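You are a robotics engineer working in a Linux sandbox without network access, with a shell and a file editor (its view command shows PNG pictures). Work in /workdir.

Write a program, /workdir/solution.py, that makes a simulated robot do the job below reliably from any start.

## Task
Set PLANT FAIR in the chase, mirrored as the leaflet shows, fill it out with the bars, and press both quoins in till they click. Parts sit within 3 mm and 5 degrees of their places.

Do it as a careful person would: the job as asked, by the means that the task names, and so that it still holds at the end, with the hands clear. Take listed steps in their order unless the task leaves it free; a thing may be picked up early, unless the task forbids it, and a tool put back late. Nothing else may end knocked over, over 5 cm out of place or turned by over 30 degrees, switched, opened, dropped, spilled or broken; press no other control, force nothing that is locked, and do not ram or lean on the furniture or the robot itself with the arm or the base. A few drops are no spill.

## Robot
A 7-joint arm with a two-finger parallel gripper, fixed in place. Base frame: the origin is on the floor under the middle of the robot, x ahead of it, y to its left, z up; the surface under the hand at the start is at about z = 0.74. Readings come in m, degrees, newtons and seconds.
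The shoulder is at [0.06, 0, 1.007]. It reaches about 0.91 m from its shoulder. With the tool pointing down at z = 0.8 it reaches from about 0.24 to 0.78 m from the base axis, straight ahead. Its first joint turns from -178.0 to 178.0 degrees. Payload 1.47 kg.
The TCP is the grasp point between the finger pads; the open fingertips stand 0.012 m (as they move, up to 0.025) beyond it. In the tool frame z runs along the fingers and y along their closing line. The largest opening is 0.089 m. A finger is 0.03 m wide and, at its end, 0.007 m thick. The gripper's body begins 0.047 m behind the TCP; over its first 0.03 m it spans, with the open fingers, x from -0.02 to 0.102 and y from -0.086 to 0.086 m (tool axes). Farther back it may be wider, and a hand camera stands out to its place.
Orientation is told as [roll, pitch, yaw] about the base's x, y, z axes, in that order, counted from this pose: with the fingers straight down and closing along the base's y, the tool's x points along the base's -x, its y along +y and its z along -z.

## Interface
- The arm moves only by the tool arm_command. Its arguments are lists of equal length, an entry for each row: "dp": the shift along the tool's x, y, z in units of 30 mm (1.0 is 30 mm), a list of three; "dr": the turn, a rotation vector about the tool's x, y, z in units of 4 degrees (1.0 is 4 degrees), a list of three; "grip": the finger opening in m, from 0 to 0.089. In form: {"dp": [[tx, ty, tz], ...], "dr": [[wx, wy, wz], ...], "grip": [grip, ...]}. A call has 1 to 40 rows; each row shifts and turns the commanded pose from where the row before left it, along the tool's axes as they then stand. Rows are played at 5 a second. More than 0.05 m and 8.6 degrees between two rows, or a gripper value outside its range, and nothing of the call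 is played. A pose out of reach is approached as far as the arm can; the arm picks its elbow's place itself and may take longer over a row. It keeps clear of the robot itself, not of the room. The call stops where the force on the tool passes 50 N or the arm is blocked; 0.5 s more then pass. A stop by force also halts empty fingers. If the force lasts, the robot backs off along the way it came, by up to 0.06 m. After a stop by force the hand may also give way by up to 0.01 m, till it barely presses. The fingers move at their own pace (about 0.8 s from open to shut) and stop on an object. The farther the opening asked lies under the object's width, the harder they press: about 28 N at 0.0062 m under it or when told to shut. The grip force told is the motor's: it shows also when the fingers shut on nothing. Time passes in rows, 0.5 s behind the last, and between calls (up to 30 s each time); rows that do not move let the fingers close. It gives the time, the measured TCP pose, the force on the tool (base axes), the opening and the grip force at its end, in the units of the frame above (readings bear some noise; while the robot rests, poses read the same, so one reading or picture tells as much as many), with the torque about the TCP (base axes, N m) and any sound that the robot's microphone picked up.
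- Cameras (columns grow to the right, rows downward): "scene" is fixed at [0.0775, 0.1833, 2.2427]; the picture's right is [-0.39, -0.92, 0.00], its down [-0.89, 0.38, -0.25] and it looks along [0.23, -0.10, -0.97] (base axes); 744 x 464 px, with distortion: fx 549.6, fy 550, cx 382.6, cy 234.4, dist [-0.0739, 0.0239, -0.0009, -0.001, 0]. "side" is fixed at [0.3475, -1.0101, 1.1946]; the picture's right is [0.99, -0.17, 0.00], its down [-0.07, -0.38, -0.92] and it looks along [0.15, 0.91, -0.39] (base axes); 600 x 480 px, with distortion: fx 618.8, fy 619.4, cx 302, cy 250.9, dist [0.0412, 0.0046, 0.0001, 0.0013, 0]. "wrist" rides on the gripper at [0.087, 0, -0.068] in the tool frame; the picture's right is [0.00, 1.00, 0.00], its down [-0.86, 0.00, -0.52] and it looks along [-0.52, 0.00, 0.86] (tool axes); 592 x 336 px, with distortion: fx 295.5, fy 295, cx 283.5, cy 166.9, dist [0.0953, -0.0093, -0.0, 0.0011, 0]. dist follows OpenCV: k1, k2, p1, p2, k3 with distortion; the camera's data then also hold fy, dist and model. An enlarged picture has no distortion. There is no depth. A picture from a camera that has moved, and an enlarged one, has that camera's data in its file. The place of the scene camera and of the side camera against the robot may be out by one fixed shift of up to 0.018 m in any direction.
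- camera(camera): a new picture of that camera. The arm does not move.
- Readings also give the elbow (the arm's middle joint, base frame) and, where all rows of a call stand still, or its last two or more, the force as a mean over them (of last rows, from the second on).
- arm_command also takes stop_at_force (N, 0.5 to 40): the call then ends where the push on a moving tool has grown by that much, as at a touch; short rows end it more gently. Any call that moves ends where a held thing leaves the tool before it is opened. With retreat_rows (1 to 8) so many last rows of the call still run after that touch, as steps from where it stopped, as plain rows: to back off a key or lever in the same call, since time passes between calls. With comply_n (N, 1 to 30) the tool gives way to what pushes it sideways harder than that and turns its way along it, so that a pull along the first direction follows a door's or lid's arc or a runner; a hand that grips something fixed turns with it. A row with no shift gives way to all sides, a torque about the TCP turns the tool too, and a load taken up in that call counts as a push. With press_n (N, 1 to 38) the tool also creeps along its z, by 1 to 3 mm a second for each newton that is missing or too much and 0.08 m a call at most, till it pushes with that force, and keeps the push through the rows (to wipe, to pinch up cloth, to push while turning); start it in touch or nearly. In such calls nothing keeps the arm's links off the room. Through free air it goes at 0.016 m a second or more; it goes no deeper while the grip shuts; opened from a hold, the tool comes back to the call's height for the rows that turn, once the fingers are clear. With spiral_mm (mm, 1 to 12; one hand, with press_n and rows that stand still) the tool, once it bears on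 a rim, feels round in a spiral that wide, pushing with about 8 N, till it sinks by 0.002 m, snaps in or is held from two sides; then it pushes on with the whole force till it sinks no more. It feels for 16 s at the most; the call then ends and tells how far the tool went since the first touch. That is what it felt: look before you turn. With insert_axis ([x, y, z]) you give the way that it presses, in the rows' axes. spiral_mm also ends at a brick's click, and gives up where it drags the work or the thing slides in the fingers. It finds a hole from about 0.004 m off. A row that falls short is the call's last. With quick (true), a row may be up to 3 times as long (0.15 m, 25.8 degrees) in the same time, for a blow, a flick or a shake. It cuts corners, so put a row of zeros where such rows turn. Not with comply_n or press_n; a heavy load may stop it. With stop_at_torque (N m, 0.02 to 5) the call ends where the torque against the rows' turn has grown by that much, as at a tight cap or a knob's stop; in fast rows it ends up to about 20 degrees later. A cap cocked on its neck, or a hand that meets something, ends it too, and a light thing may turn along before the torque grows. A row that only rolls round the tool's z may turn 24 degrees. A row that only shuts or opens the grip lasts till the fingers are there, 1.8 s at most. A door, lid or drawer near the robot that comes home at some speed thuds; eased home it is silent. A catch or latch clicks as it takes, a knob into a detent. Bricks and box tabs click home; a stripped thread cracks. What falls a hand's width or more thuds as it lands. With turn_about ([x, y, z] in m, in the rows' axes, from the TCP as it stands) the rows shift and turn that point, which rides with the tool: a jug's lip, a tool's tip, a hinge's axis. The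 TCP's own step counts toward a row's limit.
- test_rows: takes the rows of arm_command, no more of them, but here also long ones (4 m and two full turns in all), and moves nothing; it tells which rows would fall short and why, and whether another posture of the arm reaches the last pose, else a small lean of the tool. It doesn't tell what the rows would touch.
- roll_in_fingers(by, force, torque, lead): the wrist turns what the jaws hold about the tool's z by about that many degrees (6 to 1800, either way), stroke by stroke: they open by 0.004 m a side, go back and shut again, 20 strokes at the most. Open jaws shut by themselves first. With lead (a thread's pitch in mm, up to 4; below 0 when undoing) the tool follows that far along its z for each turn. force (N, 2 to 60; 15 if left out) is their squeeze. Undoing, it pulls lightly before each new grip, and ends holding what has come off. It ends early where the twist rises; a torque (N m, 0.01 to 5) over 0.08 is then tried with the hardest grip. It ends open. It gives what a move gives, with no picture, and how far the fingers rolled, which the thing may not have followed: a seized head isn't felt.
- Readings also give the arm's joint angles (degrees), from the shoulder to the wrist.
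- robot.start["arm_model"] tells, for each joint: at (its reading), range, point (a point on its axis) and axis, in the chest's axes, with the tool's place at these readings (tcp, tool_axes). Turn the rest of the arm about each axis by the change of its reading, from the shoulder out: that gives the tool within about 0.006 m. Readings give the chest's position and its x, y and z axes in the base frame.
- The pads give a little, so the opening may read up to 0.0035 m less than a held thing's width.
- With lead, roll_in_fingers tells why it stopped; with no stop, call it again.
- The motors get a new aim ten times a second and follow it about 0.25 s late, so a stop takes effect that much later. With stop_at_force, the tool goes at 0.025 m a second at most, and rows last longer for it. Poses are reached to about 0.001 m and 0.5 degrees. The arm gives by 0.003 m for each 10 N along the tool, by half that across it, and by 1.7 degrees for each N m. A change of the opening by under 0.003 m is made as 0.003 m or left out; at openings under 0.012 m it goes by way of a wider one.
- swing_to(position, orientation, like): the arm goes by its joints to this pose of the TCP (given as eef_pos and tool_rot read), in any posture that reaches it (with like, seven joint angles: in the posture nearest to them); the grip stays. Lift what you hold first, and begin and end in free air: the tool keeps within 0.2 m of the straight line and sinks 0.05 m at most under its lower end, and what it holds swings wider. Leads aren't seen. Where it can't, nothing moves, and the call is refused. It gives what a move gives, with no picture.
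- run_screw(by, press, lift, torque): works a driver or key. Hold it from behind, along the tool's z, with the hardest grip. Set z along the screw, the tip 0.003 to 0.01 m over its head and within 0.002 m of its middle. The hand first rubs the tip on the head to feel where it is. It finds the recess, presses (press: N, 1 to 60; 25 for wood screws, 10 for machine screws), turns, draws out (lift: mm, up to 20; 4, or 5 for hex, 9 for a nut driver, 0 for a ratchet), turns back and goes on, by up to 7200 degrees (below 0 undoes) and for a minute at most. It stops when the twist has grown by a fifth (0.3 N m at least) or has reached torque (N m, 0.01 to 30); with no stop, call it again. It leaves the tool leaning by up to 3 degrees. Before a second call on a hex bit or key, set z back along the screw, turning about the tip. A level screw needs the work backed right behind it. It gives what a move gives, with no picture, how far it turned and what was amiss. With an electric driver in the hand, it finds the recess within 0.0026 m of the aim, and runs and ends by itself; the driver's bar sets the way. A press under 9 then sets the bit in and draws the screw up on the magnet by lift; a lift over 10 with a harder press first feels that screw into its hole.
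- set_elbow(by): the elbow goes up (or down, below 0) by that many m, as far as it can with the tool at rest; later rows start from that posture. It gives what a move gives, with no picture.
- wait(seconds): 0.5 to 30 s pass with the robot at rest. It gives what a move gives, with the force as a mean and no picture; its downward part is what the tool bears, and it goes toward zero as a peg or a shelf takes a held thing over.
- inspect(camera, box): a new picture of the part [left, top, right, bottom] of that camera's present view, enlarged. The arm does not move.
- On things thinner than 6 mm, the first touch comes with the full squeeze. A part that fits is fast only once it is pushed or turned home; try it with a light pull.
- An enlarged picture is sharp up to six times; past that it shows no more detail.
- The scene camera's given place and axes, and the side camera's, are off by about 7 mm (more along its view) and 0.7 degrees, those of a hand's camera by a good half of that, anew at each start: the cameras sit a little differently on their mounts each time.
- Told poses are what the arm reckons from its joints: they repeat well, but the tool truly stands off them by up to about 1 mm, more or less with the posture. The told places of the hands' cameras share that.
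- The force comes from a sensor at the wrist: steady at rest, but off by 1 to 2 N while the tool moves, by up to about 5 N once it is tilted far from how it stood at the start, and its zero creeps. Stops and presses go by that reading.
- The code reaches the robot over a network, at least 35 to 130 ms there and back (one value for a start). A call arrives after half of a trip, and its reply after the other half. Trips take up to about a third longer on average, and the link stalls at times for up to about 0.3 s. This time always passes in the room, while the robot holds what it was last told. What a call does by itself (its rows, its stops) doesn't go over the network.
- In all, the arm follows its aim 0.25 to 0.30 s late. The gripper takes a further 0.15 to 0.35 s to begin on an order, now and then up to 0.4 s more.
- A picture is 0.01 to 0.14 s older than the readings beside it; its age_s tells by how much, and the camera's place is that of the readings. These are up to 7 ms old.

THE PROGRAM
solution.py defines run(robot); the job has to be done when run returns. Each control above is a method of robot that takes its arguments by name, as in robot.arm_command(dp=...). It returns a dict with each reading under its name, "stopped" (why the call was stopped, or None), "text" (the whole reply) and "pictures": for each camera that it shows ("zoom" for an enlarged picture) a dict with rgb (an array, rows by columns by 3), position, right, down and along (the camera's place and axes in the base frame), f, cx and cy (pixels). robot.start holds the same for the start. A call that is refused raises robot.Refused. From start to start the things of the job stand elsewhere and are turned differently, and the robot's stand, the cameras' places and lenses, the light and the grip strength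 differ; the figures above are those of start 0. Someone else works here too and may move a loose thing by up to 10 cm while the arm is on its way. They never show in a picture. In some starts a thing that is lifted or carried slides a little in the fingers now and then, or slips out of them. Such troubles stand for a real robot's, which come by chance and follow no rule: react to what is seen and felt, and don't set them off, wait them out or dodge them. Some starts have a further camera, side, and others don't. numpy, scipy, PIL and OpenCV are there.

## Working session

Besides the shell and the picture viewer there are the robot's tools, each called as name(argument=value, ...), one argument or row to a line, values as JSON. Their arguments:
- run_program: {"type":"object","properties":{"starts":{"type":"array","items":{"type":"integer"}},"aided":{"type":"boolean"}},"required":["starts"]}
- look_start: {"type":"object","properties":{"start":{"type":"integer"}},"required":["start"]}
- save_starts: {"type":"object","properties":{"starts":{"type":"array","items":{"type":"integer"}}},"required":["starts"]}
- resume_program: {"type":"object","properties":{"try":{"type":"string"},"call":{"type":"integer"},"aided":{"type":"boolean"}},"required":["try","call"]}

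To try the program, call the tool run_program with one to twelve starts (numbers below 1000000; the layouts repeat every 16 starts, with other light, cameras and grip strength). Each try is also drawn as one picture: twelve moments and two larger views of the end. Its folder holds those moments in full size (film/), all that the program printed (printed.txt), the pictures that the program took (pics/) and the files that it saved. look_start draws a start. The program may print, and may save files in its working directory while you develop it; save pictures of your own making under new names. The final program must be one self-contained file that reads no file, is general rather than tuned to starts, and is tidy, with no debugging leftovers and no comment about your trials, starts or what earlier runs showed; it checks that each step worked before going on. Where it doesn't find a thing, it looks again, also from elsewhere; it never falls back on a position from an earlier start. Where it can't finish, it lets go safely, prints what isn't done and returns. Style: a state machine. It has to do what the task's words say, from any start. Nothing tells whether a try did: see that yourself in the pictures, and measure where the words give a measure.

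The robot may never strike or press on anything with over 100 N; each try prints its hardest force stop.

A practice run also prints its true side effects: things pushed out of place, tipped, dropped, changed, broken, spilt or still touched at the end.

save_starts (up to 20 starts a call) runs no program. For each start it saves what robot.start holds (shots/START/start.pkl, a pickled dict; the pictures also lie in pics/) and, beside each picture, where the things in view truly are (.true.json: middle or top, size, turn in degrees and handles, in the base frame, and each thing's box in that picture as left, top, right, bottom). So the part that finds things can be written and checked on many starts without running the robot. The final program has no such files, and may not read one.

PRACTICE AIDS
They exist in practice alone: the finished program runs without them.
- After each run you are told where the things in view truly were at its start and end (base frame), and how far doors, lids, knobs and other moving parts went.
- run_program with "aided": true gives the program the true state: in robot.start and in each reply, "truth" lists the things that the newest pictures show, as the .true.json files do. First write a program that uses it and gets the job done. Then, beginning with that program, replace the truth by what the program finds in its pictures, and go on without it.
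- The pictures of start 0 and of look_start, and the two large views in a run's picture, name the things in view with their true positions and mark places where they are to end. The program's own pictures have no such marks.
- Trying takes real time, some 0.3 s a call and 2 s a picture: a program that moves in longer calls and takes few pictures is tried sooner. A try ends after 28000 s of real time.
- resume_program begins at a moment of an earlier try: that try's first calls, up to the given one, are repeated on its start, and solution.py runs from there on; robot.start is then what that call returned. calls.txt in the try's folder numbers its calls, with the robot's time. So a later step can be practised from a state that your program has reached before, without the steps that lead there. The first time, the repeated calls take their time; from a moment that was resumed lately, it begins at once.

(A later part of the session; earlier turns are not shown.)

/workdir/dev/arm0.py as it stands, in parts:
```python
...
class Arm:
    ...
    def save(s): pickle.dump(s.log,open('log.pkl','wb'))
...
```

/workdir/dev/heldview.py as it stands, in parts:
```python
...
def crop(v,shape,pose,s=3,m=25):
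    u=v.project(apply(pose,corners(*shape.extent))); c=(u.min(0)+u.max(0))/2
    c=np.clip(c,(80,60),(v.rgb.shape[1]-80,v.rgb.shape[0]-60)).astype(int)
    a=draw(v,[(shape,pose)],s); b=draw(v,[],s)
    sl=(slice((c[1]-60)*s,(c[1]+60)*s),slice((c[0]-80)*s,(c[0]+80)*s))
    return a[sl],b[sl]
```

run_program(
  starts=[100,101,102,103,104,105],
)

```text
start 100: the program ran to its end; ended at 1241 s after 677 calls; force stops 0; side effects: none; picture: runs/031_start100/film.png
truly, at the start (base frame, m): long metal bar middle [0.507, -0.452, 0.749], turned -75.0 degrees; short metal bar middle [0.641, -0.253, 0.749], turned -86.0 degrees; red reglet middle [0.61, -0.467, 0.749], turned -59.0 degrees; short wooden bar middle [0.529, -0.24, 0.749], turned -112.0 degrees; long wooden bar middle [0.412, -0.222, 0.749], turned 90.0 degrees; wood type t block middle [0.432, 0.039, 0.752], turned 111.0 degrees; wood type n block middle [0.389, 0.325, 0.752], turned -81.0 degrees; wood type a block middle [0.533, 0.394, 0.752], turned -33.0 degrees; wood type l block middle [0.705, 0.292, 0.752], turned 103.0 degrees; wood type p block middle [0.696, 0.502, 0.752], turned -126.0 degrees; flower ornament middle [0.738, 0.354, 0.752], turned -32.0 degrees; wood type r block middle [0.646, 0.37, 0.752], turned 117.0 degrees; wood type i block middle [0.559, 0.213, 0.752], turned -146.0 degrees; wood type a block middle [0.413, -0.101, 0.752], turned -156.0 degrees; wood type f block middle [0.79, 0.283, 0.752], turned -95.0 degrees; flower ornament middle [0.621, 0.2, 0.752], turned -81.0 degrees
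truly, at the end (base frame, m): long metal bar middle [0.663, -0.011, 0.757], turned -90.0 degrees; short metal bar middle [0.593, 0.07, 0.757], turned 0.0 degrees; red reglet middle [0.602, -0.014, 0.757], turned -90.0 degrees; short wooden bar middle [0.592, -0.094, 0.757], turned 0.0 degrees; long wooden bar middle [0.544, -0.013, 0.757], turned 90.0 degrees; wood type t block middle [0.629, 0.044, 0.76], turned -90.0 degrees; wood type n block middle [0.629, 0.015, 0.76], turned -90.0 degrees; wood type a block middle [0.574, -0.023, 0.76], turned -90.0 degrees; wood type l block middle [0.629, -0.045, 0.76], turned -90.0 degrees; wood type p block middle [0.629, -0.071, 0.76], turned -90.0 degrees; flower ornament middle [0.574, -0.074, 0.76], turned -90.0 degrees; wood type r block middle [0.574, 0.022, 0.76], turned -90.0 degrees; wood type i block middle [0.574, 0.001, 0.76], turned -90.0 degrees; wood type a block middle [0.629, -0.017, 0.76], turned -90.0 degrees; wood type f block middle [0.574, -0.051, 0.76], turned -90.0 degrees; flower ornament middle [0.574, 0.047, 0.76], turned 90.0 degrees
Setback: a part has slipped out of the fingers
Setback: a part has slipped out of the fingers
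The forme is set and both quoins have clicked.

start 101: the program ran to its end; ended at 1186 s after 647 calls; force stops 0; side effects: none; picture: runs/031_start101/film.png
truly, at the start (base frame, m): long metal bar middle [0.667, -0.382, 0.749], turned -5.0 degrees; short metal bar middle [0.53, -0.27, 0.749], turned 71.0 degrees; red reglet middle [0.471, -0.169, 0.749], turned -6.0 degrees; short wooden bar middle [0.71, -0.23, 0.749], turned 105.0 degrees; long wooden bar middle [0.653, -0.322, 0.749], turned -173.0 degrees; wood type t block middle [0.557, 0.19, 0.752], turned -61.0 degrees; wood type n block middle [0.857, 0.303, 0.752], turned 156.0 degrees; wood type a block middle [0.524, 0.448, 0.752], turned 174.0 degrees; wood type l block middle [0.838, 0.212, 0.752], turned 86.0 degrees; wood type p block middle [0.481, 0.375, 0.752], turned 130.0 degrees; flower ornament middle [0.629, 0.366, 0.752], turned -17.0 degrees; wood type r block middle [0.661, 0.242, 0.752], turned -83.0 degrees; wood type i block middle [0.401, 0.063, 0.752], turned -155.0 degrees; wood type a block middle [0.459, -0.103, 0.752], turned -171.0 degrees; wood type f block middle [0.478, 0.187, 0.752], turned 173.0 degrees; flower ornament middle [0.826, 0.37, 0.752], turned -39.0 degrees
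truly, at the end (base frame, m): long metal bar middle [0.663, -0.01, 0.757], turned 90.0 degrees; short metal bar middle [0.592, 0.07, 0.757], turned 180.0 degrees; red reglet middle [0.602, -0.014, 0.757], turned 90.0 degrees; short wooden bar middle [0.592, -0.093, 0.757], turned -180.0 degrees; long wooden bar middle [0.544, -0.014, 0.757], turned -90.0 degrees; wood type t block middle [0.629, 0.044, 0.76], turned -90.0 degrees; wood type n block middle [0.629, 0.015, 0.76], turned 90.0 degrees; wood type a block middle [0.574, -0.023, 0.76], turned -90.0 degrees; wood type l block middle [0.629, -0.045, 0.76], turned -90.0 degrees; wood type p block middle [0.629, -0.071, 0.76], turned -90.0 degrees; flower ornament middle [0.574, 0.047, 0.76], turned -90.0 degrees; wood type r block middle [0.574, 0.022, 0.76], turned -90.0 degrees; wood type i block middle [0.574, 0.001, 0.76], turned -90.0 degrees; wood type a block middle [0.629, -0.017, 0.76], turned -90.0 degrees; wood type f block middle [0.574, -0.051, 0.76], turned -90.0 degrees; flower ornament middle [0.574, -0.073, 0.76], turned -90.0 degrees
Setback: the fingers missed the N
The forme is set and both quoins have clicked.

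start 102: the program ran to its end; ended at 1117 s after 619 calls; force stops 0; side effects: none; picture: runs/031_start102/film.png
truly, at the start (base frame, m): long metal bar middle [0.757, -0.436, 0.749], turned -162.0 degrees; short metal bar middle [0.622, -0.248, 0.749], turned -169.0 degrees; red reglet middle [0.523, -0.533, 0.749], turned 174.0 degrees; short wooden bar middle [0.461, -0.26, 0.749], turned -13.0 degrees; long wooden bar middle [0.488, -0.336, 0.749], turned -23.0 degrees; wood type t block middle [0.78, 0.281, 0.752], turned 7.0 degrees; wood type n block middle [0.753, 0.134, 0.752], turned 157.0 degrees; wood type a block middle [0.564, 0.434, 0.752], turned -23.0 degrees; wood type l block middle [0.514, 0.245, 0.752], turned 92.0 degrees; wood type p block middle [0.697, 0.349, 0.752], turned -61.0 degrees; flower ornament middle [0.416, -0.007, 0.752], turned -94.0 degrees; wood type r block middle [0.464, 0.149, 0.752], turned -80.0 degrees; wood type i block middle [0.508, 0.335, 0.752], turned -151.0 degrees; wood type a block middle [0.544, 0.164, 0.752], turned -45.0 degrees; wood type f block middle [0.39, 0.312, 0.752], turned -57.0 degrees; flower ornament middle [0.76, 0.221, 0.752], turned -117.0 degrees
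truly, at the end (base frame, m): long metal bar middle [0.663, -0.061, 0.757], turned -90.0 degrees; short metal bar middle [0.593, 0.02, 0.757], turned 180.0 degrees; red reglet middle [0.602, -0.063, 0.757], turned -90.0 degrees; short wooden bar middle [0.593, -0.143, 0.757], turned 0.0 degrees; long wooden bar middle [0.544, -0.064, 0.757], turned 90.0 degrees; wood type t block middle [0.629, -0.006, 0.76], turned -90.0 degrees; wood type n block middle [0.629, -0.035, 0.76], turned 90.0 degrees; wood type a block middle [0.574, -0.073, 0.76], turned -90.0 degrees; wood type l block middle [0.629, -0.095, 0.76], turned -90.0 degrees; wood type p block middle [0.629, -0.12, 0.76], turned -90.0 degrees; flower ornament middle [0.574, -0.003, 0.76], turned -90.0 degrees; wood type r block middle [0.574, -0.028, 0.76], turned -90.0 degrees; wood type i block middle [0.574, -0.049, 0.76], turned 90.0 degrees; wood type a block middle [0.629, -0.067, 0.76], turned -90.0 degrees; wood type f block middle [0.574, -0.101, 0.76], turned -90.0 degrees; flower ornament middle [0.574, -0.124, 0.76], turned -90.0 degrees
The forme is set and both quoins have clicked.

start 103: the program ran to its end; ended at 1242 s after 678 calls; force stops 0; side effects: none; picture: runs/031_start103/film.png
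truly, at the start (base frame, m): long metal bar middle [0.66, -0.401, 0.749], turned 175.0 degrees; short metal bar middle [0.516, -0.201, 0.749], turned -92.0 degrees; red reglet middle [0.625, -0.531, 0.749], turned 170.0 degrees; short wooden bar middle [0.739, -0.155, 0.749], turned -100.0 degrees; long wooden bar middle [0.414, -0.333, 0.749], turned 50.0 degrees; wood type t block middle [0.597, 0.516, 0.752], turned 81.0 degrees; wood type n block middle [0.439, 0.095, 0.752], turned 164.0 degrees; wood type a block middle [0.468, 0.176, 0.752], turned 81.0 degrees; wood type l block middle [0.565, 0.445, 0.752], turned -176.0 degrees; wood type p block middle [0.456, 0.253, 0.752], turned 90.0 degrees; flower ornament middle [0.62, 0.19, 0.752], turned -79.0 degrees; wood type r block middle [0.538, 0.243, 0.752], turned -84.0 degrees; wood type i block middle [0.716, 0.254, 0.752], turned 76.0 degrees; wood type a block middle [0.778, 0.396, 0.752], turned -106.0 degrees; wood type f block middle [0.718, 0.321, 0.752], turned -150.0 degrees; flower ornament middle [0.621, 0.37, 0.752], turned 109.0 degrees
truly, at the end (base frame, m): long metal bar middle [0.663, -0.011, 0.757], turned -90.0 degrees; short metal bar middle [0.592, 0.07, 0.757], turned 0.0 degrees; red reglet middle [0.602, -0.013, 0.757], turned -90.0 degrees; short wooden bar middle [0.593, -0.094, 0.757], turned -180.0 degrees; long wooden bar middle [0.544, -0.013, 0.757], turned 90.0 degrees; wood type t block middle [0.629, 0.044, 0.76], turned -90.0 degrees; wood type n block middle [0.629, 0.015, 0.76], turned 90.0 degrees; wood type a block middle [0.629, -0.017, 0.76], turned -90.0 degrees; wood type l block middle [0.629, -0.045, 0.76], turned -90.0 degrees; wood type p block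 middle [0.629, -0.071, 0.76], turned -90.0 degrees; flower ornament middle [0.574, 0.047, 0.76], turned -90.0 degrees; wood type r block middle [0.574, 0.022, 0.76], turned -90.0 degrees; wood type i block middle [0.574, 0.001, 0.76], turned 90.0 degrees; wood type a block middle [0.574, -0.023, 0.76], turned -90.0 degrees; wood type f block middle [0.574, -0.051, 0.76], turned -90.0 degrees; flower ornament middle [0.574, -0.073, 0.76], turned 90.0 degrees
Setback: the fingers missed the A
The forme is set and both quoins have clicked.

start 104: the program ran to its end; ended at 1130 s after 623 calls; force stops 0; side effects: none; picture: runs/031_start104/film.png
truly, at the start (base frame, m): long metal bar middle [0.665, -0.523, 0.749], turned -94.0 degrees; short metal bar middle [0.565, -0.394, 0.749], turned -142.0 degrees; red reglet middle [0.457, -0.552, 0.749], turned 39.0 degrees; short wooden bar middle [0.425, -0.098, 0.749], turned 144.0 degrees; long wooden bar middle [0.702, -0.314, 0.749], turned 67.0 degrees; wood type t block middle [0.411, 0.008, 0.752], turned 133.0 degrees; wood type n block middle [0.816, 0.195, 0.752], turned -45.0 degrees; wood type a block middle [0.532, 0.12, 0.752], turned 105.0 degrees; wood type l block middle [0.689, 0.376, 0.752], turned 49.0 degrees; wood type p block middle [0.398, 0.223, 0.752], turned 162.0 degrees; flower ornament middle [0.515, 0.302, 0.752], turned 47.0 degrees; wood type r block middle [0.544, 0.462, 0.752], turned 83.0 degrees; wood type i block middle [0.65, 0.317, 0.752], turned 56.0 degrees; wood type a block middle [0.454, 0.153, 0.752], turned -43.0 degrees; wood type f block middle [0.701, 0.224, 0.752], turned -179.0 degrees; flower ornament middle [0.472, 0.433, 0.752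], turned 111.0 degrees
truly, at the end (base frame, m): long metal bar middle [0.663, -0.06, 0.757], turned -90.0 degrees; short metal bar middle [0.592, 0.02, 0.757], turned 180.0 degrees; red reglet middle [0.602, -0.063, 0.757], turned 90.0 degrees; short wooden bar middle [0.593, -0.143, 0.757], turned -180.0 degrees; long wooden bar middle [0.544, -0.063, 0.757], turned 90.0 degrees; wood type t block middle [0.629, -0.006, 0.76], turned -90.0 degrees; wood type n block middle [0.629, -0.035, 0.76], turned -90.0 degrees; wood type a block middle [0.574, -0.073, 0.76], turned -90.0 degrees; wood type l block middle [0.629, -0.095, 0.76], turned -90.0 degrees; wood type p block middle [0.629, -0.12, 0.76], turned -90.0 degrees; flower ornament middle [0.574, -0.003, 0.76], turned 90.0 degrees; wood type r block middle [0.574, -0.028, 0.76], turned -90.0 degrees; wood type i block middle [0.574, -0.049, 0.76], turned 90.0 degrees; wood type a block middle [0.629, -0.067, 0.76], turned -90.0 degrees; wood type f block middle [0.574, -0.101, 0.76], turned -90.0 degrees; flower ornament middle [0.574, -0.123, 0.76], turned 90.0 degrees
The forme is set and both quoins have clicked.

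start 105: the program ran to its end; ended at 1185 s after 636 calls; force stops 0; side effects: none; picture: runs/031_start105/film.png
truly, at the start (base frame, m): long metal bar middle [0.694, -0.424, 0.749], turned -166.0 degrees; short metal bar middle [0.666, -0.263, 0.749], turned -1.0 degrees; red reglet middle [0.455, -0.17, 0.749], turned -1.0 degrees; short wooden bar middle [0.506, -0.234, 0.749], turned -150.0 degrees; long wooden bar middle [0.565, -0.339, 0.749], turned 14.0 degrees; wood type t block middle [0.743, 0.142, 0.752], turned 104.0 degrees; wood type n block middle [0.842, 0.254, 0.752], turned -122.0 degrees; wood type a block middle [0.583, 0.252, 0.752], turned 18.0 degrees; wood type l block middle [0.541, 0.467, 0.752], turned -15.0 degrees; wood type p block middle [0.431, 0.452, 0.752], turned 118.0 degrees; flower ornament middle [0.721, 0.281, 0.752], turned -30.0 degrees; wood type r block middle [0.754, 0.375, 0.752], turned -28.0 degrees; wood type i block middle [0.542, 0.341, 0.752], turned -57.0 degrees; wood type a block middle [0.437, 0.022, 0.752], turned -118.0 degrees; wood type f block middle [0.744, 0.499, 0.752], turned -84.0 degrees; flower ornament middle [0.616, 0.383, 0.752], turned 153.0 degrees
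truly, at the end (base frame, m): long metal bar middle [0.663, -0.01, 0.757], turned -90.0 degrees; short metal bar middle [0.593, 0.07, 0.757], turned 0.0 degrees; red reglet middle [0.602, -0.014, 0.757], turned 90.0 degrees; short wooden bar middle [0.592, -0.093, 0.757], turned 180.0 degrees; long wooden bar middle [0.545, -0.014, 0.757], turned 90.0 degrees; wood type t block middle [0.629, 0.044, 0.76], turned -90.0 degrees; wood type n block middle [0.629, 0.015, 0.76], turned -90.0 degrees; wood type a block middle [0.574, -0.023, 0.76], turned -90.0 degrees; wood type l block middle [0.629, -0.045, 0.76], turned -90.0 degrees; wood type p block middle [0.629, -0.071, 0.76], turned -90.0 degrees; flower ornament middle [0.574, -0.074, 0.76], turned 90.0 degrees; wood type r block middle [0.574, 0.022, 0.76], turned -90.0 degrees; wood type i block middle [0.574, 0.001, 0.76], turned -90.0 degrees; wood type a block middle [0.629, -0.017, 0.76], turned -90.0 degrees; wood type f block middle [0.574, -0.051, 0.76], turned -90.0 degrees; flower ornament middle [0.574, 0.047, 0.76], turned 90.0 degrees
The forme is set and both quoins have clicked.
```

View /workdir/runs/031_start100/film.png

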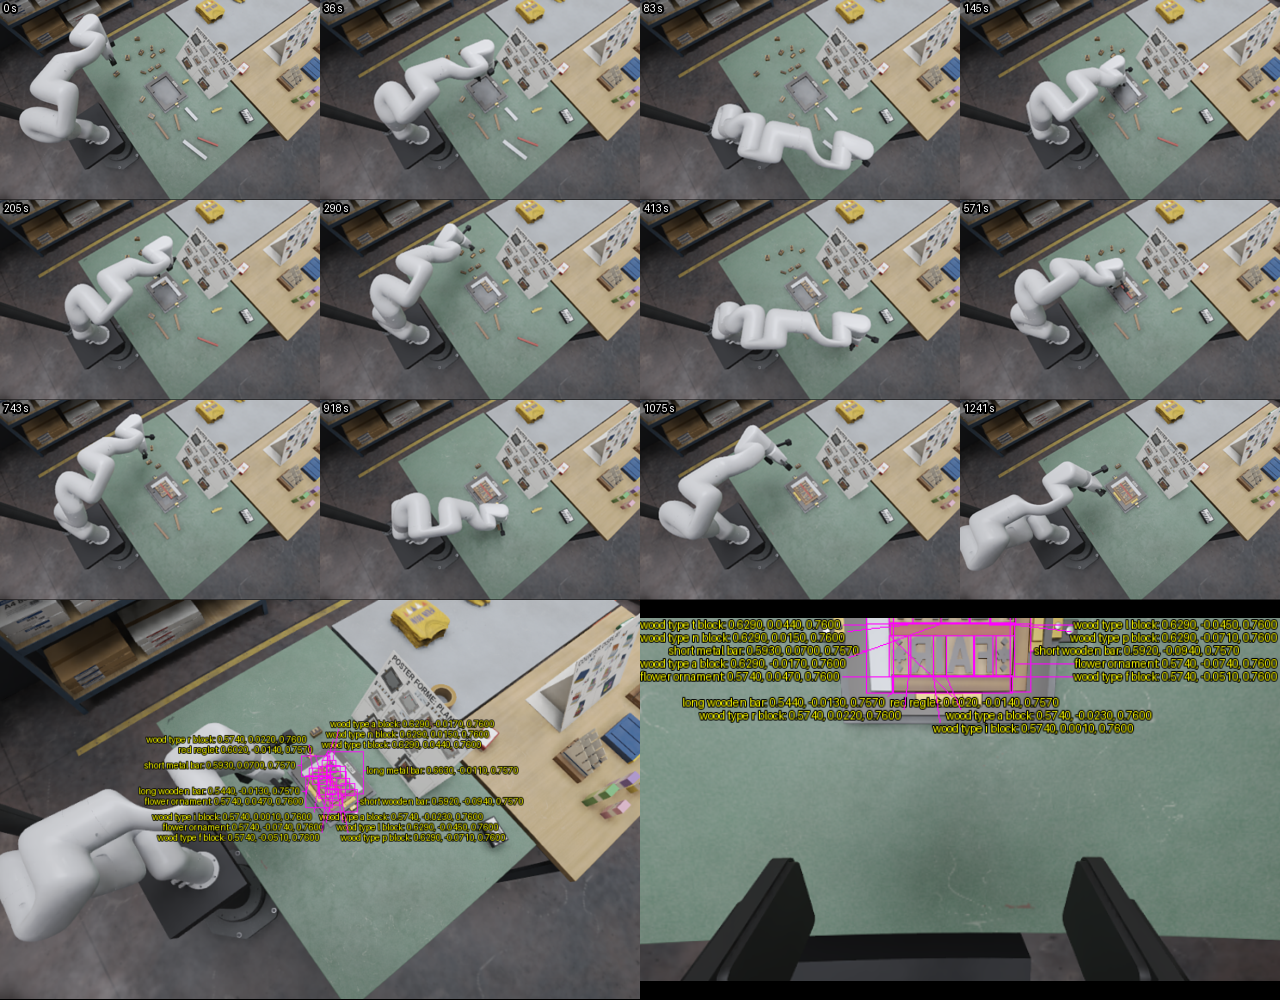

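```bash
cd /workdir && ls runs/031_start100 && ls runs/031_start100/pics | tail -4 && tail -12 runs/031_start100/calls.txt | cut -c1-200 && cat runs/031_start100/printed.txt
```

```text
calls.txt
film
film.png
pics
printed.txt
solution.py
730_zoom.json
730_zoom.png
732_zoom.json
732_zoom.png
666 1223.1 s arm_command
667 1225.8 s arm_command
668 1227.2 s arm_command
669 1228.8 s arm_command
670 1230.2 s swing_to
671 1232.3 s arm_command
672 1232.4 s inspect
673 1234.3 s swing_to
674 1234.4 s inspect
675 1238.0 s arm_command
676 1239.3 s swing_to
677 1241.2 s arm_command
Setback: a part has slipped out of the fingers
Setback: a part has slipped out of the fingers
The forme is set and both quoins have clicked.
```

```bash
cd /workdir && cat > dev/ends.py <<'EOF'
import sys, glob, os
from PIL import Image, ImageDraw
dirs = sorted(d for p in sys.argv[2:] for d in glob.glob(p))
tiles = []
for d in dirs:
    f = sorted(glob.glob(d + '/pics/*_zoom.png'), key=lambda s: int(os.path.basename(s).split('_')[0]))[-1]
    im = Image.open(f).convert('RGB'); w, h = im.size
    im = im.crop((int(w*.17), 0, int(w*.83), h)).resize((520, int(520*h/(w*.66))), Image.LANCZOS)
    ImageDraw.Draw(im).text((4, 4), os.path.basename(d), fill=(255, 255, 0))
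    tiles.append(im)
w, h = tiles[0].size
out = Image.new('RGB', (3*w, h*((len(tiles)+2)//3)))
for k, t in enumerate(tiles): out.paste(t, (k%3*w, k//3*h))
out.save(sys.argv[1])
EOF
python3 dev/ends.py v/ends_031.png 'runs/031_*'
```

```text
(no output)
```

View /workdir/v/ends_031.png

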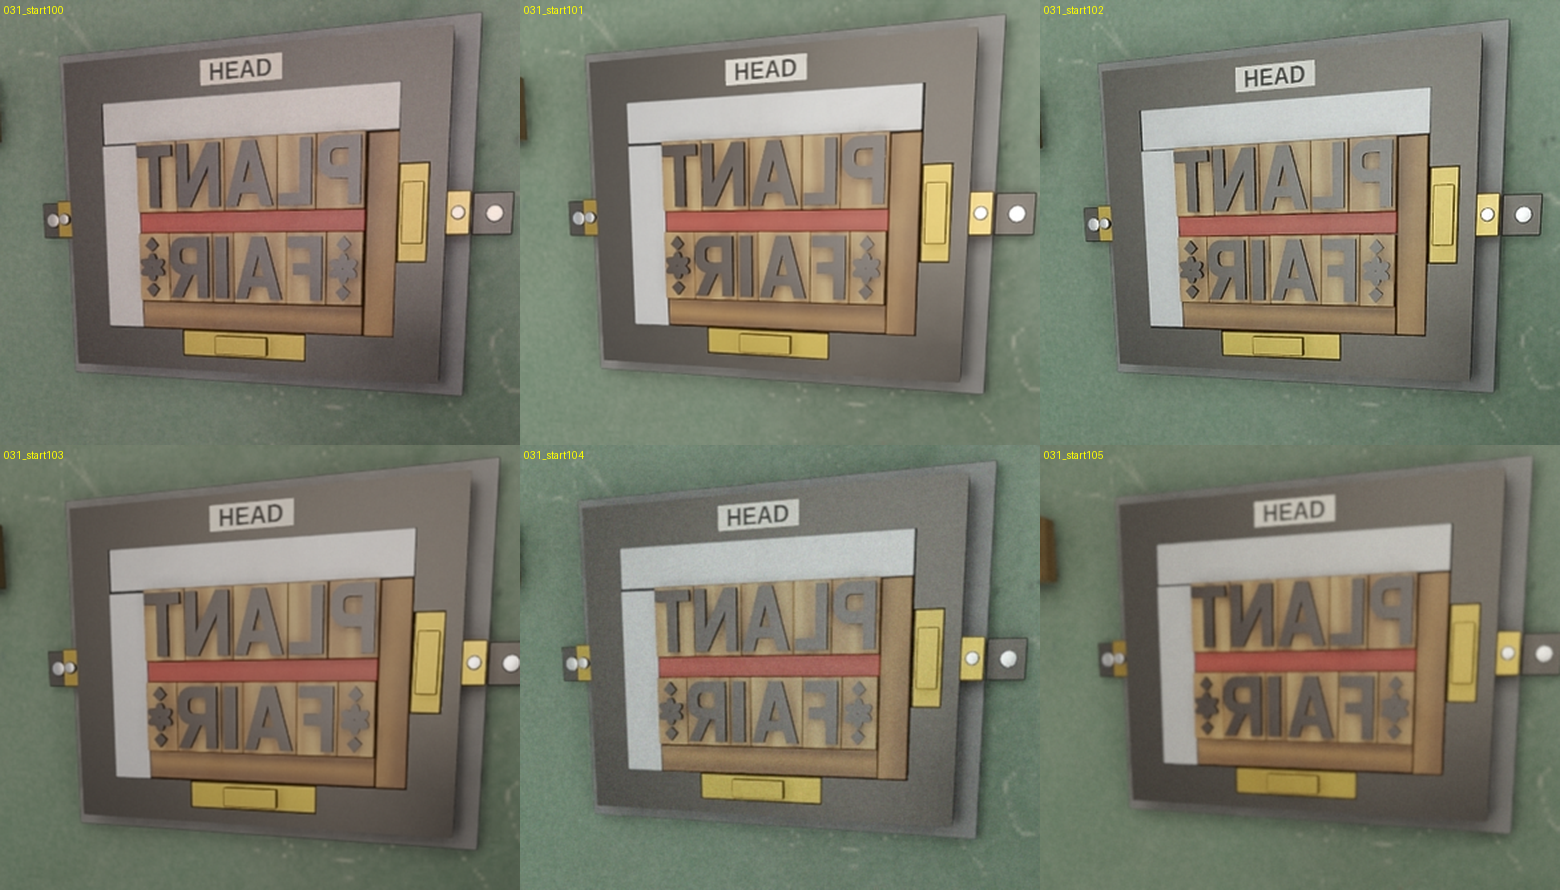

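run_program(
  starts=[106,107,108,109,110,111,112,113,114,115],
)

```text
start 106: the program ran to its end; ended at 1130 s after 615 calls; force stops 0; side effects: none; picture: runs/032_start106/film.png
truly, at the start (base frame, m): long metal bar middle [0.479, -0.474, 0.749], turned 52.0 degrees; short metal bar middle [0.751, -0.442, 0.749], turned -52.0 degrees; red reglet middle [0.654, -0.276, 0.749], turned -2.0 degrees; short wooden bar middle [0.603, -0.196, 0.749], turned -163.0 degrees; long wooden bar middle [0.633, -0.328, 0.749], turned -174.0 degrees; wood type t block middle [0.532, 0.375, 0.752], turned 146.0 degrees; wood type n block middle [0.633, 0.252, 0.752], turned -173.0 degrees; wood type a block middle [0.843, 0.32, 0.752], turned 141.0 degrees; wood type l block middle [0.78, -0.013, 0.752], turned -166.0 degrees; wood type p block middle [0.438, 0.106, 0.752], turned -49.0 degrees; flower ornament middle [0.547, 0.455, 0.752], turned 135.0 degrees; wood type r block middle [0.514, 0.256, 0.752], turned -116.0 degrees; wood type i block middle [0.786, 0.18, 0.752], turned -7.0 degrees; wood type a block middle [0.467, 0.364, 0.752], turned 109.0 degrees; wood type f block middle [0.392, 0.185, 0.752], turned 67.0 degrees; flower ornament middle [0.599, 0.317, 0.752], turned 167.0 degrees
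truly, at the end (base frame, m): long metal bar middle [0.663, -0.01, 0.757], turned 90.0 degrees; short metal bar middle [0.593, 0.07, 0.757], turned 0.0 degrees; red reglet middle [0.602, -0.013, 0.757], turned 90.0 degrees; short wooden bar middle [0.592, -0.093, 0.757], turned 179.0 degrees; long wooden bar middle [0.545, -0.013, 0.757], turned -90.0 degrees; wood type t block middle [0.629, 0.044, 0.76], turned -90.0 degrees; wood type n block middle [0.629, 0.015, 0.76], turned 90.0 degrees; wood type a block middle [0.574, -0.023, 0.76], turned -90.0 degrees; wood type l block middle [0.629, -0.045, 0.76], turned -90.0 degrees; wood type p block middle [0.629, -0.071, 0.76], turned -90.0 degrees; flower ornament middle [0.574, -0.074, 0.76], turned 90.0 degrees; wood type r block middle [0.574, 0.022, 0.76], turned -90.0 degrees; wood type i block middle [0.574, 0.001, 0.76], turned -90.0 degrees; wood type a block middle [0.629, -0.017, 0.76], turned -90.0 degrees; wood type f block middle [0.574, -0.051, 0.76], turned -90.0 degrees; flower ornament middle [0.574, 0.047, 0.76], turned 90.0 degrees
Setback: the fingers missed the A
The forme is set and both quoins have clicked.

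start 107: the program ran to its end; ended at 1429 s after 778 calls; force stops 0; side effects: none; picture: runs/032_start107/film.png
truly, at the start (base frame, m): long metal bar middle [0.569, -0.525, 0.749], turned -141.0 degrees; short metal bar middle [0.774, -0.462, 0.749], turned -84.0 degrees; red reglet middle [0.61, -0.398, 0.749], turned 3.0 degrees; short wooden bar middle [0.44, -0.246, 0.749], turned 32.0 degrees; long wooden bar middle [0.564, -0.342, 0.749], turned 0.0 degrees; wood type t block middle [0.446, 0.072, 0.752], turned 18.0 degrees; wood type n block middle [0.521, 0.12, 0.752], turned 8.0 degrees; wood type a block middle [0.425, 0.407, 0.752], turned -7.0 degrees; wood type l block middle [0.66, 0.261, 0.752], turned -177.0 degrees; wood type p block middle [0.424, 0.259, 0.752], turned 3.0 degrees; flower ornament middle [0.743, 0.251, 0.752], turned -54.0 degrees; wood type r block middle [0.55, 0.305, 0.752], turned 5.0 degrees; wood type i block middle [0.622, 0.147, 0.752], turned 84.0 degrees; wood type a block middle [0.601, 0.203, 0.752], turned -167.0 degrees; wood type f block middle [0.737, 0.449, 0.752], turned -69.0 degrees; flower ornament middle [0.758, 0.035, 0.752], turned -172.0 degrees
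truly, at the end (base frame, m): long metal bar middle [0.663, -0.06, 0.757], turned -90.0 degrees; short metal bar middle [0.592, 0.02, 0.757], turned 0.0 degrees; red reglet middle [0.602, -0.064, 0.757], turned 90.0 degrees; short wooden bar middle [0.593, -0.144, 0.757], turned 0.0 degrees; long wooden bar middle [0.544, -0.064, 0.757], turned 90.0 degrees; wood type t block middle [0.629, -0.006, 0.76], turned -90.0 degrees; wood type n block middle [0.629, -0.035, 0.76], turned -90.0 degrees; wood type a block middle [0.629, -0.067, 0.76], turned -90.0 degrees; wood type l block middle [0.629, -0.095, 0.76], turned -90.0 degrees; wood type p block middle [0.629, -0.121, 0.76], turned -90.0 degrees; flower ornament middle [0.574, -0.125, 0.76], turned -90.0 degrees; wood type r block middle [0.574, -0.028, 0.76], turned -90.0 degrees; wood type i block middle [0.574, -0.049, 0.76], turned 90.0 degrees; wood type a block middle [0.574, -0.073, 0.76], turned -90.0 degrees; wood type f block middle [0.574, -0.102, 0.76], turned -90.0 degrees; flower ornament middle [0.574, -0.003, 0.76], turned -90.0 degrees
Setback: the fingers missed the short metal bar
The forme is set and both quoins have clicked.

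start 108: the program ran to its end; ended at 1195 s after 631 calls; force stops 0; side effects: none; picture: runs/032_start108/film.png
truly, at the start (base frame, m): long metal bar middle [0.705, -0.304, 0.749], turned -175.0 degrees; short metal bar middle [0.74, -0.188, 0.749], turned -32.0 degrees; red reglet middle [0.539, -0.149, 0.749], turned -40.0 degrees; short wooden bar middle [0.411, 0.088, 0.749], turned 90.0 degrees; long wooden bar middle [0.45, -0.295, 0.749], turned -47.0 degrees; wood type t block middle [0.492, 0.364, 0.752], turned -162.0 degrees; wood type n block middle [0.71, 0.468, 0.752], turned -146.0 degrees; wood type a block middle [0.838, 0.388, 0.752], turned -43.0 degrees; wood type l block middle [0.628, 0.372, 0.752], turned 7.0 degrees; wood type p block middle [0.383, 0.241, 0.752], turned 97.0 degrees; flower ornament middle [0.358, 0.486, 0.752], turned -73.0 degrees; wood type r block middle [0.548, 0.284, 0.752], turned 117.0 degrees; wood type i block middle [0.541, 0.378, 0.752], turned -7.0 degrees; wood type a block middle [0.705, 0.378, 0.752], turned 142.0 degrees; wood type f block middle [0.592, 0.457, 0.752], turned -44.0 degrees; flower ornament middle [0.719, 0.544, 0.752], turned 165.0 degrees
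truly, at the end (base frame, m): long metal bar middle [0.663, 0.089, 0.757], turned -90.0 degrees; short metal bar middle [0.593, 0.17, 0.757], turned 0.0 degrees; red reglet middle [0.602, 0.087, 0.757], turned -90.0 degrees; short wooden bar middle [0.592, 0.006, 0.757], turned 0.0 degrees; long wooden bar middle [0.544, 0.087, 0.757], turned -90.0 degrees; wood type t block middle [0.629, 0.144, 0.76], turned -90.0 degrees; wood type n block middle [0.629, 0.115, 0.76], turned -90.0 degrees; wood type a block middle [0.574, 0.077, 0.76], turned -90.0 degrees; wood type l block middle [0.629, 0.055, 0.76], turned -90.0 degrees; wood type p block middle [0.629, 0.029, 0.76], turned -90.0 degrees; flower ornament middle [0.574, 0.147, 0.76], turned -90.0 degrees; wood type r block middle [0.574, 0.122, 0.76], turned -90.0 degrees; wood type i block middle [0.574, 0.1, 0.76], turned -90.0 degrees; wood type a block middle [0.629, 0.083, 0.76], turned -90.0 degrees; wood type f block middle [0.574, 0.048, 0.76], turned -90.0 degrees; flower ornament middle [0.574, 0.026, 0.76], turned 90.0 degrees
The forme is set and both quoins have clicked.

start 109: the program ran to its end; ended at 1134 s after 643 calls; force stops 0; side effects: none; picture: runs/032_start109/film.png
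truly, at the start (base frame, m): long metal bar middle [0.423, -0.367, 0.749], turned -27.0 degrees; short metal bar middle [0.781, -0.423, 0.749], turned 155.0 degrees; red reglet middle [0.438, -0.488, 0.749], turned -19.0 degrees; short wooden bar middle [0.571, -0.224, 0.749], turned -3.0 degrees; long wooden bar middle [0.45, -0.202, 0.749], turned -105.0 degrees; wood type t block middle [0.503, 0.47, 0.752], turned -20.0 degrees; wood type n block middle [0.715, 0.259, 0.752], turned 99.0 degrees; wood type a block middle [0.516, 0.207, 0.752], turned -31.0 degrees; wood type l block middle [0.415, 0.386, 0.752], turned 70.0 degrees; wood type p block middle [0.542, 0.4, 0.752], turned 130.0 degrees; flower ornament middle [0.604, 0.257, 0.752], turned 27.0 degrees; wood type r block middle [0.57, 0.325, 0.752], turned -94.0 degrees; wood type i block middle [0.698, 0.316, 0.752], turned 68.0 degrees; wood type a block middle [0.72, 0.429, 0.752], turned 141.0 degrees; wood type f block middle [0.798, 0.323, 0.752], turned 155.0 degrees; flower ornament middle [0.345, 0.136, 0.752], turned 141.0 degrees
truly, at the end (base frame, m): long metal bar middle [0.663, -0.01, 0.757], turned 90.0 degrees; short metal bar middle [0.593, 0.07, 0.757], turned 180.0 degrees; red reglet middle [0.602, -0.014, 0.757], turned 90.0 degrees; short wooden bar middle [0.593, -0.094, 0.757], turned 0.0 degrees; long wooden bar middle [0.544, -0.013, 0.757], turned -90.0 degrees; wood type t block middle [0.629, 0.044, 0.76], turned -90.0 degrees; wood type n block middle [0.629, 0.015, 0.76], turned 90.0 degrees; wood type a block middle [0.629, -0.017, 0.76], turned -90.0 degrees; wood type l block middle [0.629, -0.045, 0.76], turned -90.0 degrees; wood type p block middle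 [0.629, -0.071, 0.76], turned -90.0 degrees; flower ornament middle [0.574, -0.074, 0.76], turned -90.0 degrees; wood type r block middle [0.574, 0.022, 0.76], turned -90.0 degrees; wood type i block middle [0.574, 0.001, 0.76], turned 90.0 degrees; wood type a block middle [0.574, -0.023, 0.76], turned -90.0 degrees; wood type f block middle [0.574, -0.051, 0.76], turned -90.0 degrees; flower ornament middle [0.574, 0.047, 0.76], turned 90.0 degrees
Setback: a part has slipped out of the fingers
The forme is set and both quoins have clicked.

start 110: the program ran to its end; ended at 1186 s after 671 calls; force stops 0; side effects: none; picture: runs/032_start110/film.png
truly, at the start (base frame, m): long metal bar middle [0.683, -0.264, 0.749], turned 152.0 degrees; short metal bar middle [0.597, -0.002, 0.749], turned 15.0 degrees; red reglet middle [0.584, -0.1, 0.749], turned -42.0 degrees; short wooden bar middle [0.852, -0.185, 0.749], turned 133.0 degrees; long wooden bar middle [0.497, -0.154, 0.749], turned 94.0 degrees; wood type t block middle [0.662, 0.467, 0.752], turned 149.0 degrees; wood type n block middle [0.604, 0.541, 0.752], turned 63.0 degrees; wood type a block middle [0.532, 0.432, 0.752], turned 59.0 degrees; wood type l block middle [0.463, 0.48, 0.752], turned 75.0 degrees; wood type p block middle [0.749, 0.195, 0.752], turned -126.0 degrees; flower ornament middle [0.318, 0.472, 0.752], turned -112.0 degrees; wood type r block middle [0.325, 0.397, 0.752], turned -145.0 degrees; wood type i block middle [0.436, 0.184, 0.752], turned -93.0 degrees; wood type a block middle [0.413, 0.348, 0.752], turned -76.0 degrees; wood type f block middle [0.511, 0.567, 0.752], turned 78.0 degrees; flower ornament middle [0.65, 0.617, 0.752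], turned 81.0 degrees
truly, at the end (base frame, m): long metal bar middle [0.663, 0.19, 0.757], turned -90.0 degrees; short metal bar middle [0.593, 0.27, 0.757], turned 0.0 degrees; red reglet middle [0.602, 0.187, 0.757], turned -90.0 degrees; short wooden bar middle [0.593, 0.107, 0.757], turned 180.0 degrees; long wooden bar middle [0.544, 0.187, 0.757], turned 90.0 degrees; wood type t block middle [0.629, 0.244, 0.76], turned -90.0 degrees; wood type n block middle [0.629, 0.215, 0.76], turned 90.0 degrees; wood type a block middle [0.574, 0.177, 0.76], turned -90.0 degrees; wood type l block middle [0.629, 0.155, 0.76], turned -90.0 degrees; wood type p block middle [0.629, 0.13, 0.76], turned -90.0 degrees; flower ornament middle [0.574, 0.247, 0.76], turned -90.0 degrees; wood type r block middle [0.574, 0.222, 0.76], turned -90.0 degrees; wood type i block middle [0.574, 0.201, 0.76], turned -90.0 degrees; wood type a block middle [0.629, 0.183, 0.76], turned -90.0 degrees; wood type f block middle [0.574, 0.149, 0.76], turned -90.0 degrees; flower ornament middle [0.574, 0.126, 0.76], turned 90.0 degrees
Setback: the fingers missed the T
Setback: a part has slipped out of the fingers
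The forme is set and both quoins have clicked.

start 111: the program ran to its end; ended at 1248 s after 710 calls; force stops 0; side effects: none; picture: runs/032_start111/film.png
truly, at the start (base frame, m): long metal bar middle [0.566, -0.339, 0.749], turned -142.0 degrees; short metal bar middle [0.568, -0.186, 0.749], turned -178.0 degrees; red reglet middle [0.83, -0.344, 0.749], turned -121.0 degrees; short wooden bar middle [0.695, -0.202, 0.749], turned -73.0 degrees; long wooden bar middle [0.41, -0.006, 0.749], turned 31.0 degrees; wood type t block middle [0.798, 0.412, 0.752], turned 77.0 degrees; wood type n block middle [0.387, 0.135, 0.752], turned -174.0 degrees; wood type a block middle [0.753, 0.281, 0.752], turned 176.0 degrees; wood type l block middle [0.663, 0.287, 0.752], turned 93.0 degrees; wood type p block middle [0.56, 0.262, 0.752], turned -89.0 degrees; flower ornament middle [0.466, 0.285, 0.752], turned -112.0 degrees; wood type r block middle [0.613, 0.381, 0.752], turned 130.0 degrees; wood type i block middle [0.759, 0.014, 0.752], turned 123.0 degrees; wood type a block middle [0.348, 0.199, 0.752], turned 7.0 degrees; wood type f block middle [0.506, 0.535, 0.752], turned 15.0 degrees; flower ornament middle [0.428, 0.405, 0.752], turned 164.0 degrees
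truly, at the end (base frame, m): long metal bar middle [0.663, 0.04, 0.757], turned -90.0 degrees; short metal bar middle [0.592, 0.12, 0.757], turned 180.0 degrees; red reglet middle [0.602, 0.037, 0.757], turned -90.0 degrees; short wooden bar middle [0.592, -0.043, 0.757], turned 0.0 degrees; long wooden bar middle [0.544, 0.037, 0.757], turned 90.0 degrees; wood type t block middle [0.629, 0.094, 0.76], turned -90.0 degrees; wood type n block middle [0.629, 0.065, 0.76], turned 90.0 degrees; wood type a block middle [0.574, 0.027, 0.76], turned -90.0 degrees; wood type l block middle [0.629, 0.005, 0.76], turned -90.0 degrees; wood type p block middle [0.629, -0.02, 0.76], turned -90.0 degrees; flower ornament middle [0.574, 0.097, 0.76], turned -90.0 degrees; wood type r block middle [0.574, 0.072, 0.76], turned -90.0 degrees; wood type i block middle [0.574, 0.051, 0.76], turned 90.0 degrees; wood type a block middle [0.629, 0.033, 0.76], turned -90.0 degrees; wood type f block middle [0.574, -0.001, 0.76], turned -90.0 degrees; flower ornament middle [0.574, -0.023, 0.76], turned 90.0 degrees
Setback: a part has slipped out of the fingers
Setback: a part has slipped out of the fingers
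Setback: the fingers missed the long wooden bar
The forme is set and both quoins have clicked.

start 112: the program ran to its end; ended at 1245 s after 678 calls; force stops 0; side effects: none; picture: runs/032_start112/film.png
truly, at the start (base frame, m): long metal bar middle [0.545, -0.35, 0.749], turned -1.0 degrees; short metal bar middle [0.587, -0.246, 0.749], turned 172.0 degrees; red reglet middle [0.62, -0.501, 0.749], turned 144.0 degrees; short wooden bar middle [0.414, -0.071, 0.749], turned 154.0 degrees; long wooden bar middle [0.527, -0.405, 0.749], turned -172.0 degrees; wood type t block middle [0.535, 0.392, 0.752], turned -163.0 degrees; wood type n block middle [0.576, 0.177, 0.752], turned 23.0 degrees; wood type a block middle [0.813, 0.383, 0.752], turned 9.0 degrees; wood type l block middle [0.332, 0.356, 0.752], turned 100.0 degrees; wood type p block middle [0.734, 0.501, 0.752], turned -91.0 degrees; flower ornament middle [0.763, -0.101, 0.752], turned -131.0 degrees; wood type r block middle [0.361, 0.163, 0.752], turned 140.0 degrees; wood type i block middle [0.622, 0.303, 0.752], turned -169.0 degrees; wood type a block middle [0.368, 0.032, 0.752], turned 54.0 degrees; wood type f block middle [0.508, 0.303, 0.752], turned -143.0 degrees; flower ornament middle [0.797, 0.299, 0.752], turned -85.0 degrees
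truly, at the end (base frame, m): long metal bar middle [0.663, -0.009, 0.757], turned 90.0 degrees; short metal bar middle [0.593, 0.07, 0.757], turned 180.0 degrees; red reglet middle [0.602, -0.014, 0.757], turned -90.0 degrees; short wooden bar middle [0.593, -0.094, 0.757], turned -180.0 degrees; long wooden bar middle [0.544, -0.013, 0.757], turned -90.0 degrees; wood type t block middle [0.629, 0.044, 0.76], turned -90.0 degrees; wood type n block middle [0.629, 0.015, 0.76], turned 90.0 degrees; wood type a block middle [0.574, -0.023, 0.76], turned -90.0 degrees; wood type l block middle [0.629, -0.045, 0.76], turned -90.0 degrees; wood type p block middle [0.629, -0.07, 0.76], turned -90.0 degrees; flower ornament middle [0.574, 0.047, 0.76], turned -90.0 degrees; wood type r block middle [0.574, 0.022, 0.76], turned -90.0 degrees; wood type i block middle [0.574, 0.001, 0.76], turned 90.0 degrees; wood type a block middle [0.629, -0.017, 0.76], turned -90.0 degrees; wood type f block middle [0.574, -0.051, 0.76], turned -90.0 degrees; flower ornament middle [0.574, -0.074, 0.76], turned -90.0 degrees
The fingers met something on the way to the long metal bar.
The forme is set and both quoins have clicked.

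start 113: the program ran to its end; ended at 1129 s after 642 calls; force stops 0; side effects: none; picture: runs/032_start113/film.png
truly, at the start (base frame, m): long metal bar middle [0.382, -0.039, 0.749], turned 67.0 degrees; short metal bar middle [0.552, -0.53, 0.749], turned 84.0 degrees; red reglet middle [0.501, -0.178, 0.749], turned -12.0 degrees; short wooden bar middle [0.701, -0.213, 0.749], turned -128.0 degrees; long wooden bar middle [0.742, -0.353, 0.749], turned -92.0 degrees; wood type t block middle [0.347, 0.147, 0.752], turned 77.0 degrees; wood type n block middle [0.441, 0.303, 0.752], turned -77.0 degrees; wood type a block middle [0.74, 0.046, 0.752], turned 39.0 degrees; wood type l block middle [0.531, 0.34, 0.752], turned -109.0 degrees; wood type p block middle [0.435, 0.411, 0.752], turned -8.0 degrees; flower ornament middle [0.783, 0.363, 0.752], turned -158.0 degrees; wood type r block middle [0.376, 0.332, 0.752], turned -150.0 degrees; wood type i block middle [0.52, 0.204, 0.752], turned -80.0 degrees; wood type a block middle [0.568, 0.503, 0.752], turned -136.0 degrees; wood type f block middle [0.597, 0.22, 0.752], turned 134.0 degrees; flower ornament middle [0.438, 0.121, 0.752], turned -67.0 degrees
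truly, at the end (base frame, m): long metal bar middle [0.663, -0.01, 0.757], turned 90.0 degrees; short metal bar middle [0.593, 0.07, 0.757], turned 180.0 degrees; red reglet middle [0.602, -0.013, 0.757], turned 90.0 degrees; short wooden bar middle [0.593, -0.094, 0.757], turned -180.0 degrees; long wooden bar middle [0.545, -0.014, 0.757], turned -90.0 degrees; wood type t block middle [0.629, 0.044, 0.76], turned -90.0 degrees; wood type n block middle [0.629, 0.015, 0.76], turned -90.0 degrees; wood type a block middle [0.629, -0.017, 0.76], turned -90.0 degrees; wood type l block middle [0.629, -0.045, 0.76], turned -90.0 degrees; wood type p block middle [0.629, -0.071, 0.76], turned -90.0 degrees; flower ornament middle [0.574, -0.074, 0.76], turned 90.0 degrees; wood type r block middle [0.574, 0.022, 0.76], turned -90.0 degrees; wood type i block middle [0.574, 0.001, 0.76], turned -90.0 degrees; wood type a block middle [0.574, -0.023, 0.76], turned -90.0 degrees; wood type f block middle [0.574, -0.052, 0.76], turned -90.0 degrees; flower ornament middle [0.574, 0.047, 0.76], turned -90.0 degrees
Setback: a part has slipped out of the fingers
Setback: a part has slipped out of the fingers
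Setback: a part has slipped out of the fingers
The forme is set and both quoins have clicked.

start 114: the program ran to its end; ended at 1097 s after 619 calls; force stops 0; side effects: none; picture: runs/032_start114/film.png
truly, at the start (base frame, m): long metal bar middle [0.6, -0.58, 0.749], turned -25.0 degrees; short metal bar middle [0.771, -0.447, 0.749], turned 159.0 degrees; red reglet middle [0.622, -0.423, 0.749], turned -4.0 degrees; short wooden bar middle [0.442, -0.256, 0.749], turned 1.0 degrees; long wooden bar middle [0.42, -0.36, 0.749], turned -165.0 degrees; wood type t block middle [0.526, 0.257, 0.752], turned -22.0 degrees; wood type n block middle [0.506, 0.132, 0.752], turned 135.0 degrees; wood type a block middle [0.623, 0.469, 0.752], turned 1.0 degrees; wood type l block middle [0.449, -0.173, 0.752], turned -94.0 degrees; wood type p block middle [0.369, 0.121, 0.752], turned 9.0 degrees; flower ornament middle [0.342, 0.23, 0.752], turned 160.0 degrees; wood type r block middle [0.685, 0.206, 0.752], turned 147.0 degrees; wood type i block middle [0.711, 0.291, 0.752], turned -68.0 degrees; wood type a block middle [0.46, -0.065, 0.752], turned 116.0 degrees; wood type f block middle [0.59, 0.347, 0.752], turned -87.0 degrees; flower ornament middle [0.615, 0.166, 0.752], turned -11.0 degrees
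truly, at the end (base frame, m): long metal bar middle [0.663, -0.06, 0.757], turned 90.0 degrees; short metal bar middle [0.592, 0.02, 0.757], turned 180.0 degrees; red reglet middle [0.602, -0.063, 0.757], turned 90.0 degrees; short wooden bar middle [0.593, -0.143, 0.757], turned 0.0 degrees; long wooden bar middle [0.544, -0.063, 0.757], turned -90.0 degrees; wood type t block middle [0.629, -0.006, 0.76], turned -90.0 degrees; wood type n block middle [0.629, -0.035, 0.76], turned 90.0 degrees; wood type a block middle [0.574, -0.073, 0.76], turned -90.0 degrees; wood type l block middle [0.629, -0.095, 0.76], turned -90.0 degrees; wood type p block middle [0.629, -0.12, 0.76], turned -90.0 degrees; flower ornament middle [0.574, -0.003, 0.76], turned 90.0 degrees; wood type r block middle [0.574, -0.028, 0.76], turned -90.0 degrees; wood type i block middle [0.574, -0.049, 0.76], turned -90.0 degrees; wood type a block middle [0.629, -0.067, 0.76], turned -90.0 degrees; wood type f block middle [0.574, -0.101, 0.76], turned -90.0 degrees; flower ornament middle [0.574, -0.124, 0.76], turned -90.0 degrees
The forme is set and both quoins have clicked.

start 115: the program ran to its end; ended at 1120 s after 635 calls; force stops 0; side effects: none; picture: runs/032_start115/film.png
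truly, at the start (base frame, m): long metal bar middle [0.436, -0.226, 0.749], turned -14.0 degrees; short metal bar middle [0.581, -0.143, 0.749], turned 0.0 degrees; red reglet middle [0.578, -0.402, 0.749], turned -33.0 degrees; short wooden bar middle [0.517, -0.089, 0.749], turned 17.0 degrees; long wooden bar middle [0.617, -0.19, 0.749], turned 2.0 degrees; wood type t block middle [0.717, 0.512, 0.752], turned -6.0 degrees; wood type n block middle [0.6, 0.513, 0.752], turned 73.0 degrees; wood type a block middle [0.498, 0.48, 0.752], turned 158.0 degrees; wood type l block middle [0.431, 0.155, 0.752], turned 83.0 degrees; wood type p block middle [0.782, 0.251, 0.752], turned 47.0 degrees; flower ornament middle [0.755, 0.318, 0.752], turned 40.0 degrees; wood type r block middle [0.39, 0.543, 0.752], turned -8.0 degrees; wood type i block middle [0.6, 0.398, 0.752], turned 36.0 degrees; wood type a block middle [0.426, 0.224, 0.752], turned -75.0 degrees; wood type f block middle [0.774, 0.086, 0.752], turned -8.0 degrees; flower ornament middle [0.58, 0.317, 0.752], turned 35.0 degrees
truly, at the end (base frame, m): long metal bar middle [0.663, 0.09, 0.757], turned 90.0 degrees; short metal bar middle [0.593, 0.17, 0.757], turned 0.0 degrees; red reglet middle [0.602, 0.086, 0.757], turned 90.0 degrees; short wooden bar middle [0.593, 0.006, 0.757], turned 0.0 degrees; long wooden bar middle [0.544, 0.086, 0.757], turned 90.0 degrees; wood type t block middle [0.629, 0.144, 0.76], turned -90.0 degrees; wood type n block middle [0.629, 0.115, 0.76], turned 90.0 degrees; wood type a block middle [0.574, 0.077, 0.76], turned -90.0 degrees; wood type l block middle [0.629, 0.055, 0.76], turned -90.0 degrees; wood type p block middle [0.629, 0.03, 0.76],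 turned -90.0 degrees; flower ornament middle [0.574, 0.026, 0.76], turned 90.0 degrees; wood type r block middle [0.574, 0.122, 0.76], turned -90.0 degrees; wood type i block middle [0.574, 0.101, 0.76], turned 90.0 degrees; wood type a block middle [0.629, 0.083, 0.76], turned -90.0 degrees; wood type f block middle [0.574, 0.049, 0.76], turned -90.0 degrees; flower ornament middle [0.574, 0.147, 0.76], turned 90.0 degrees
The forme is set and both quoins have clicked.
```

```bash
cd /workdir && python3 dev/ends.py v/ends_032.png 'runs/032_*' && md5sum solution.py runs/032_start115/solution.py runs/031_start100/solution.py && cat runs/03[12]_*/printed.txt | sed 's/missed the .*/missed/' | sort | uniq -c && grep -c "open(\|truth\|pickle" solution.py
```

```text
948da76b4f0baa0e6bc8ffb62829b941  solution.py
948da76b4f0baa0e6bc8ffb62829b941  runs/032_start115/solution.py
948da76b4f0baa0e6bc8ffb62829b941  runs/031_start100/solution.py
      9 Setback: a part has slipped out of the fingers
      6 Setback: the fingers missed
      1 The fingers met something on the way to the long metal bar.
     16 The forme is set and both quoins have clicked.
0
```

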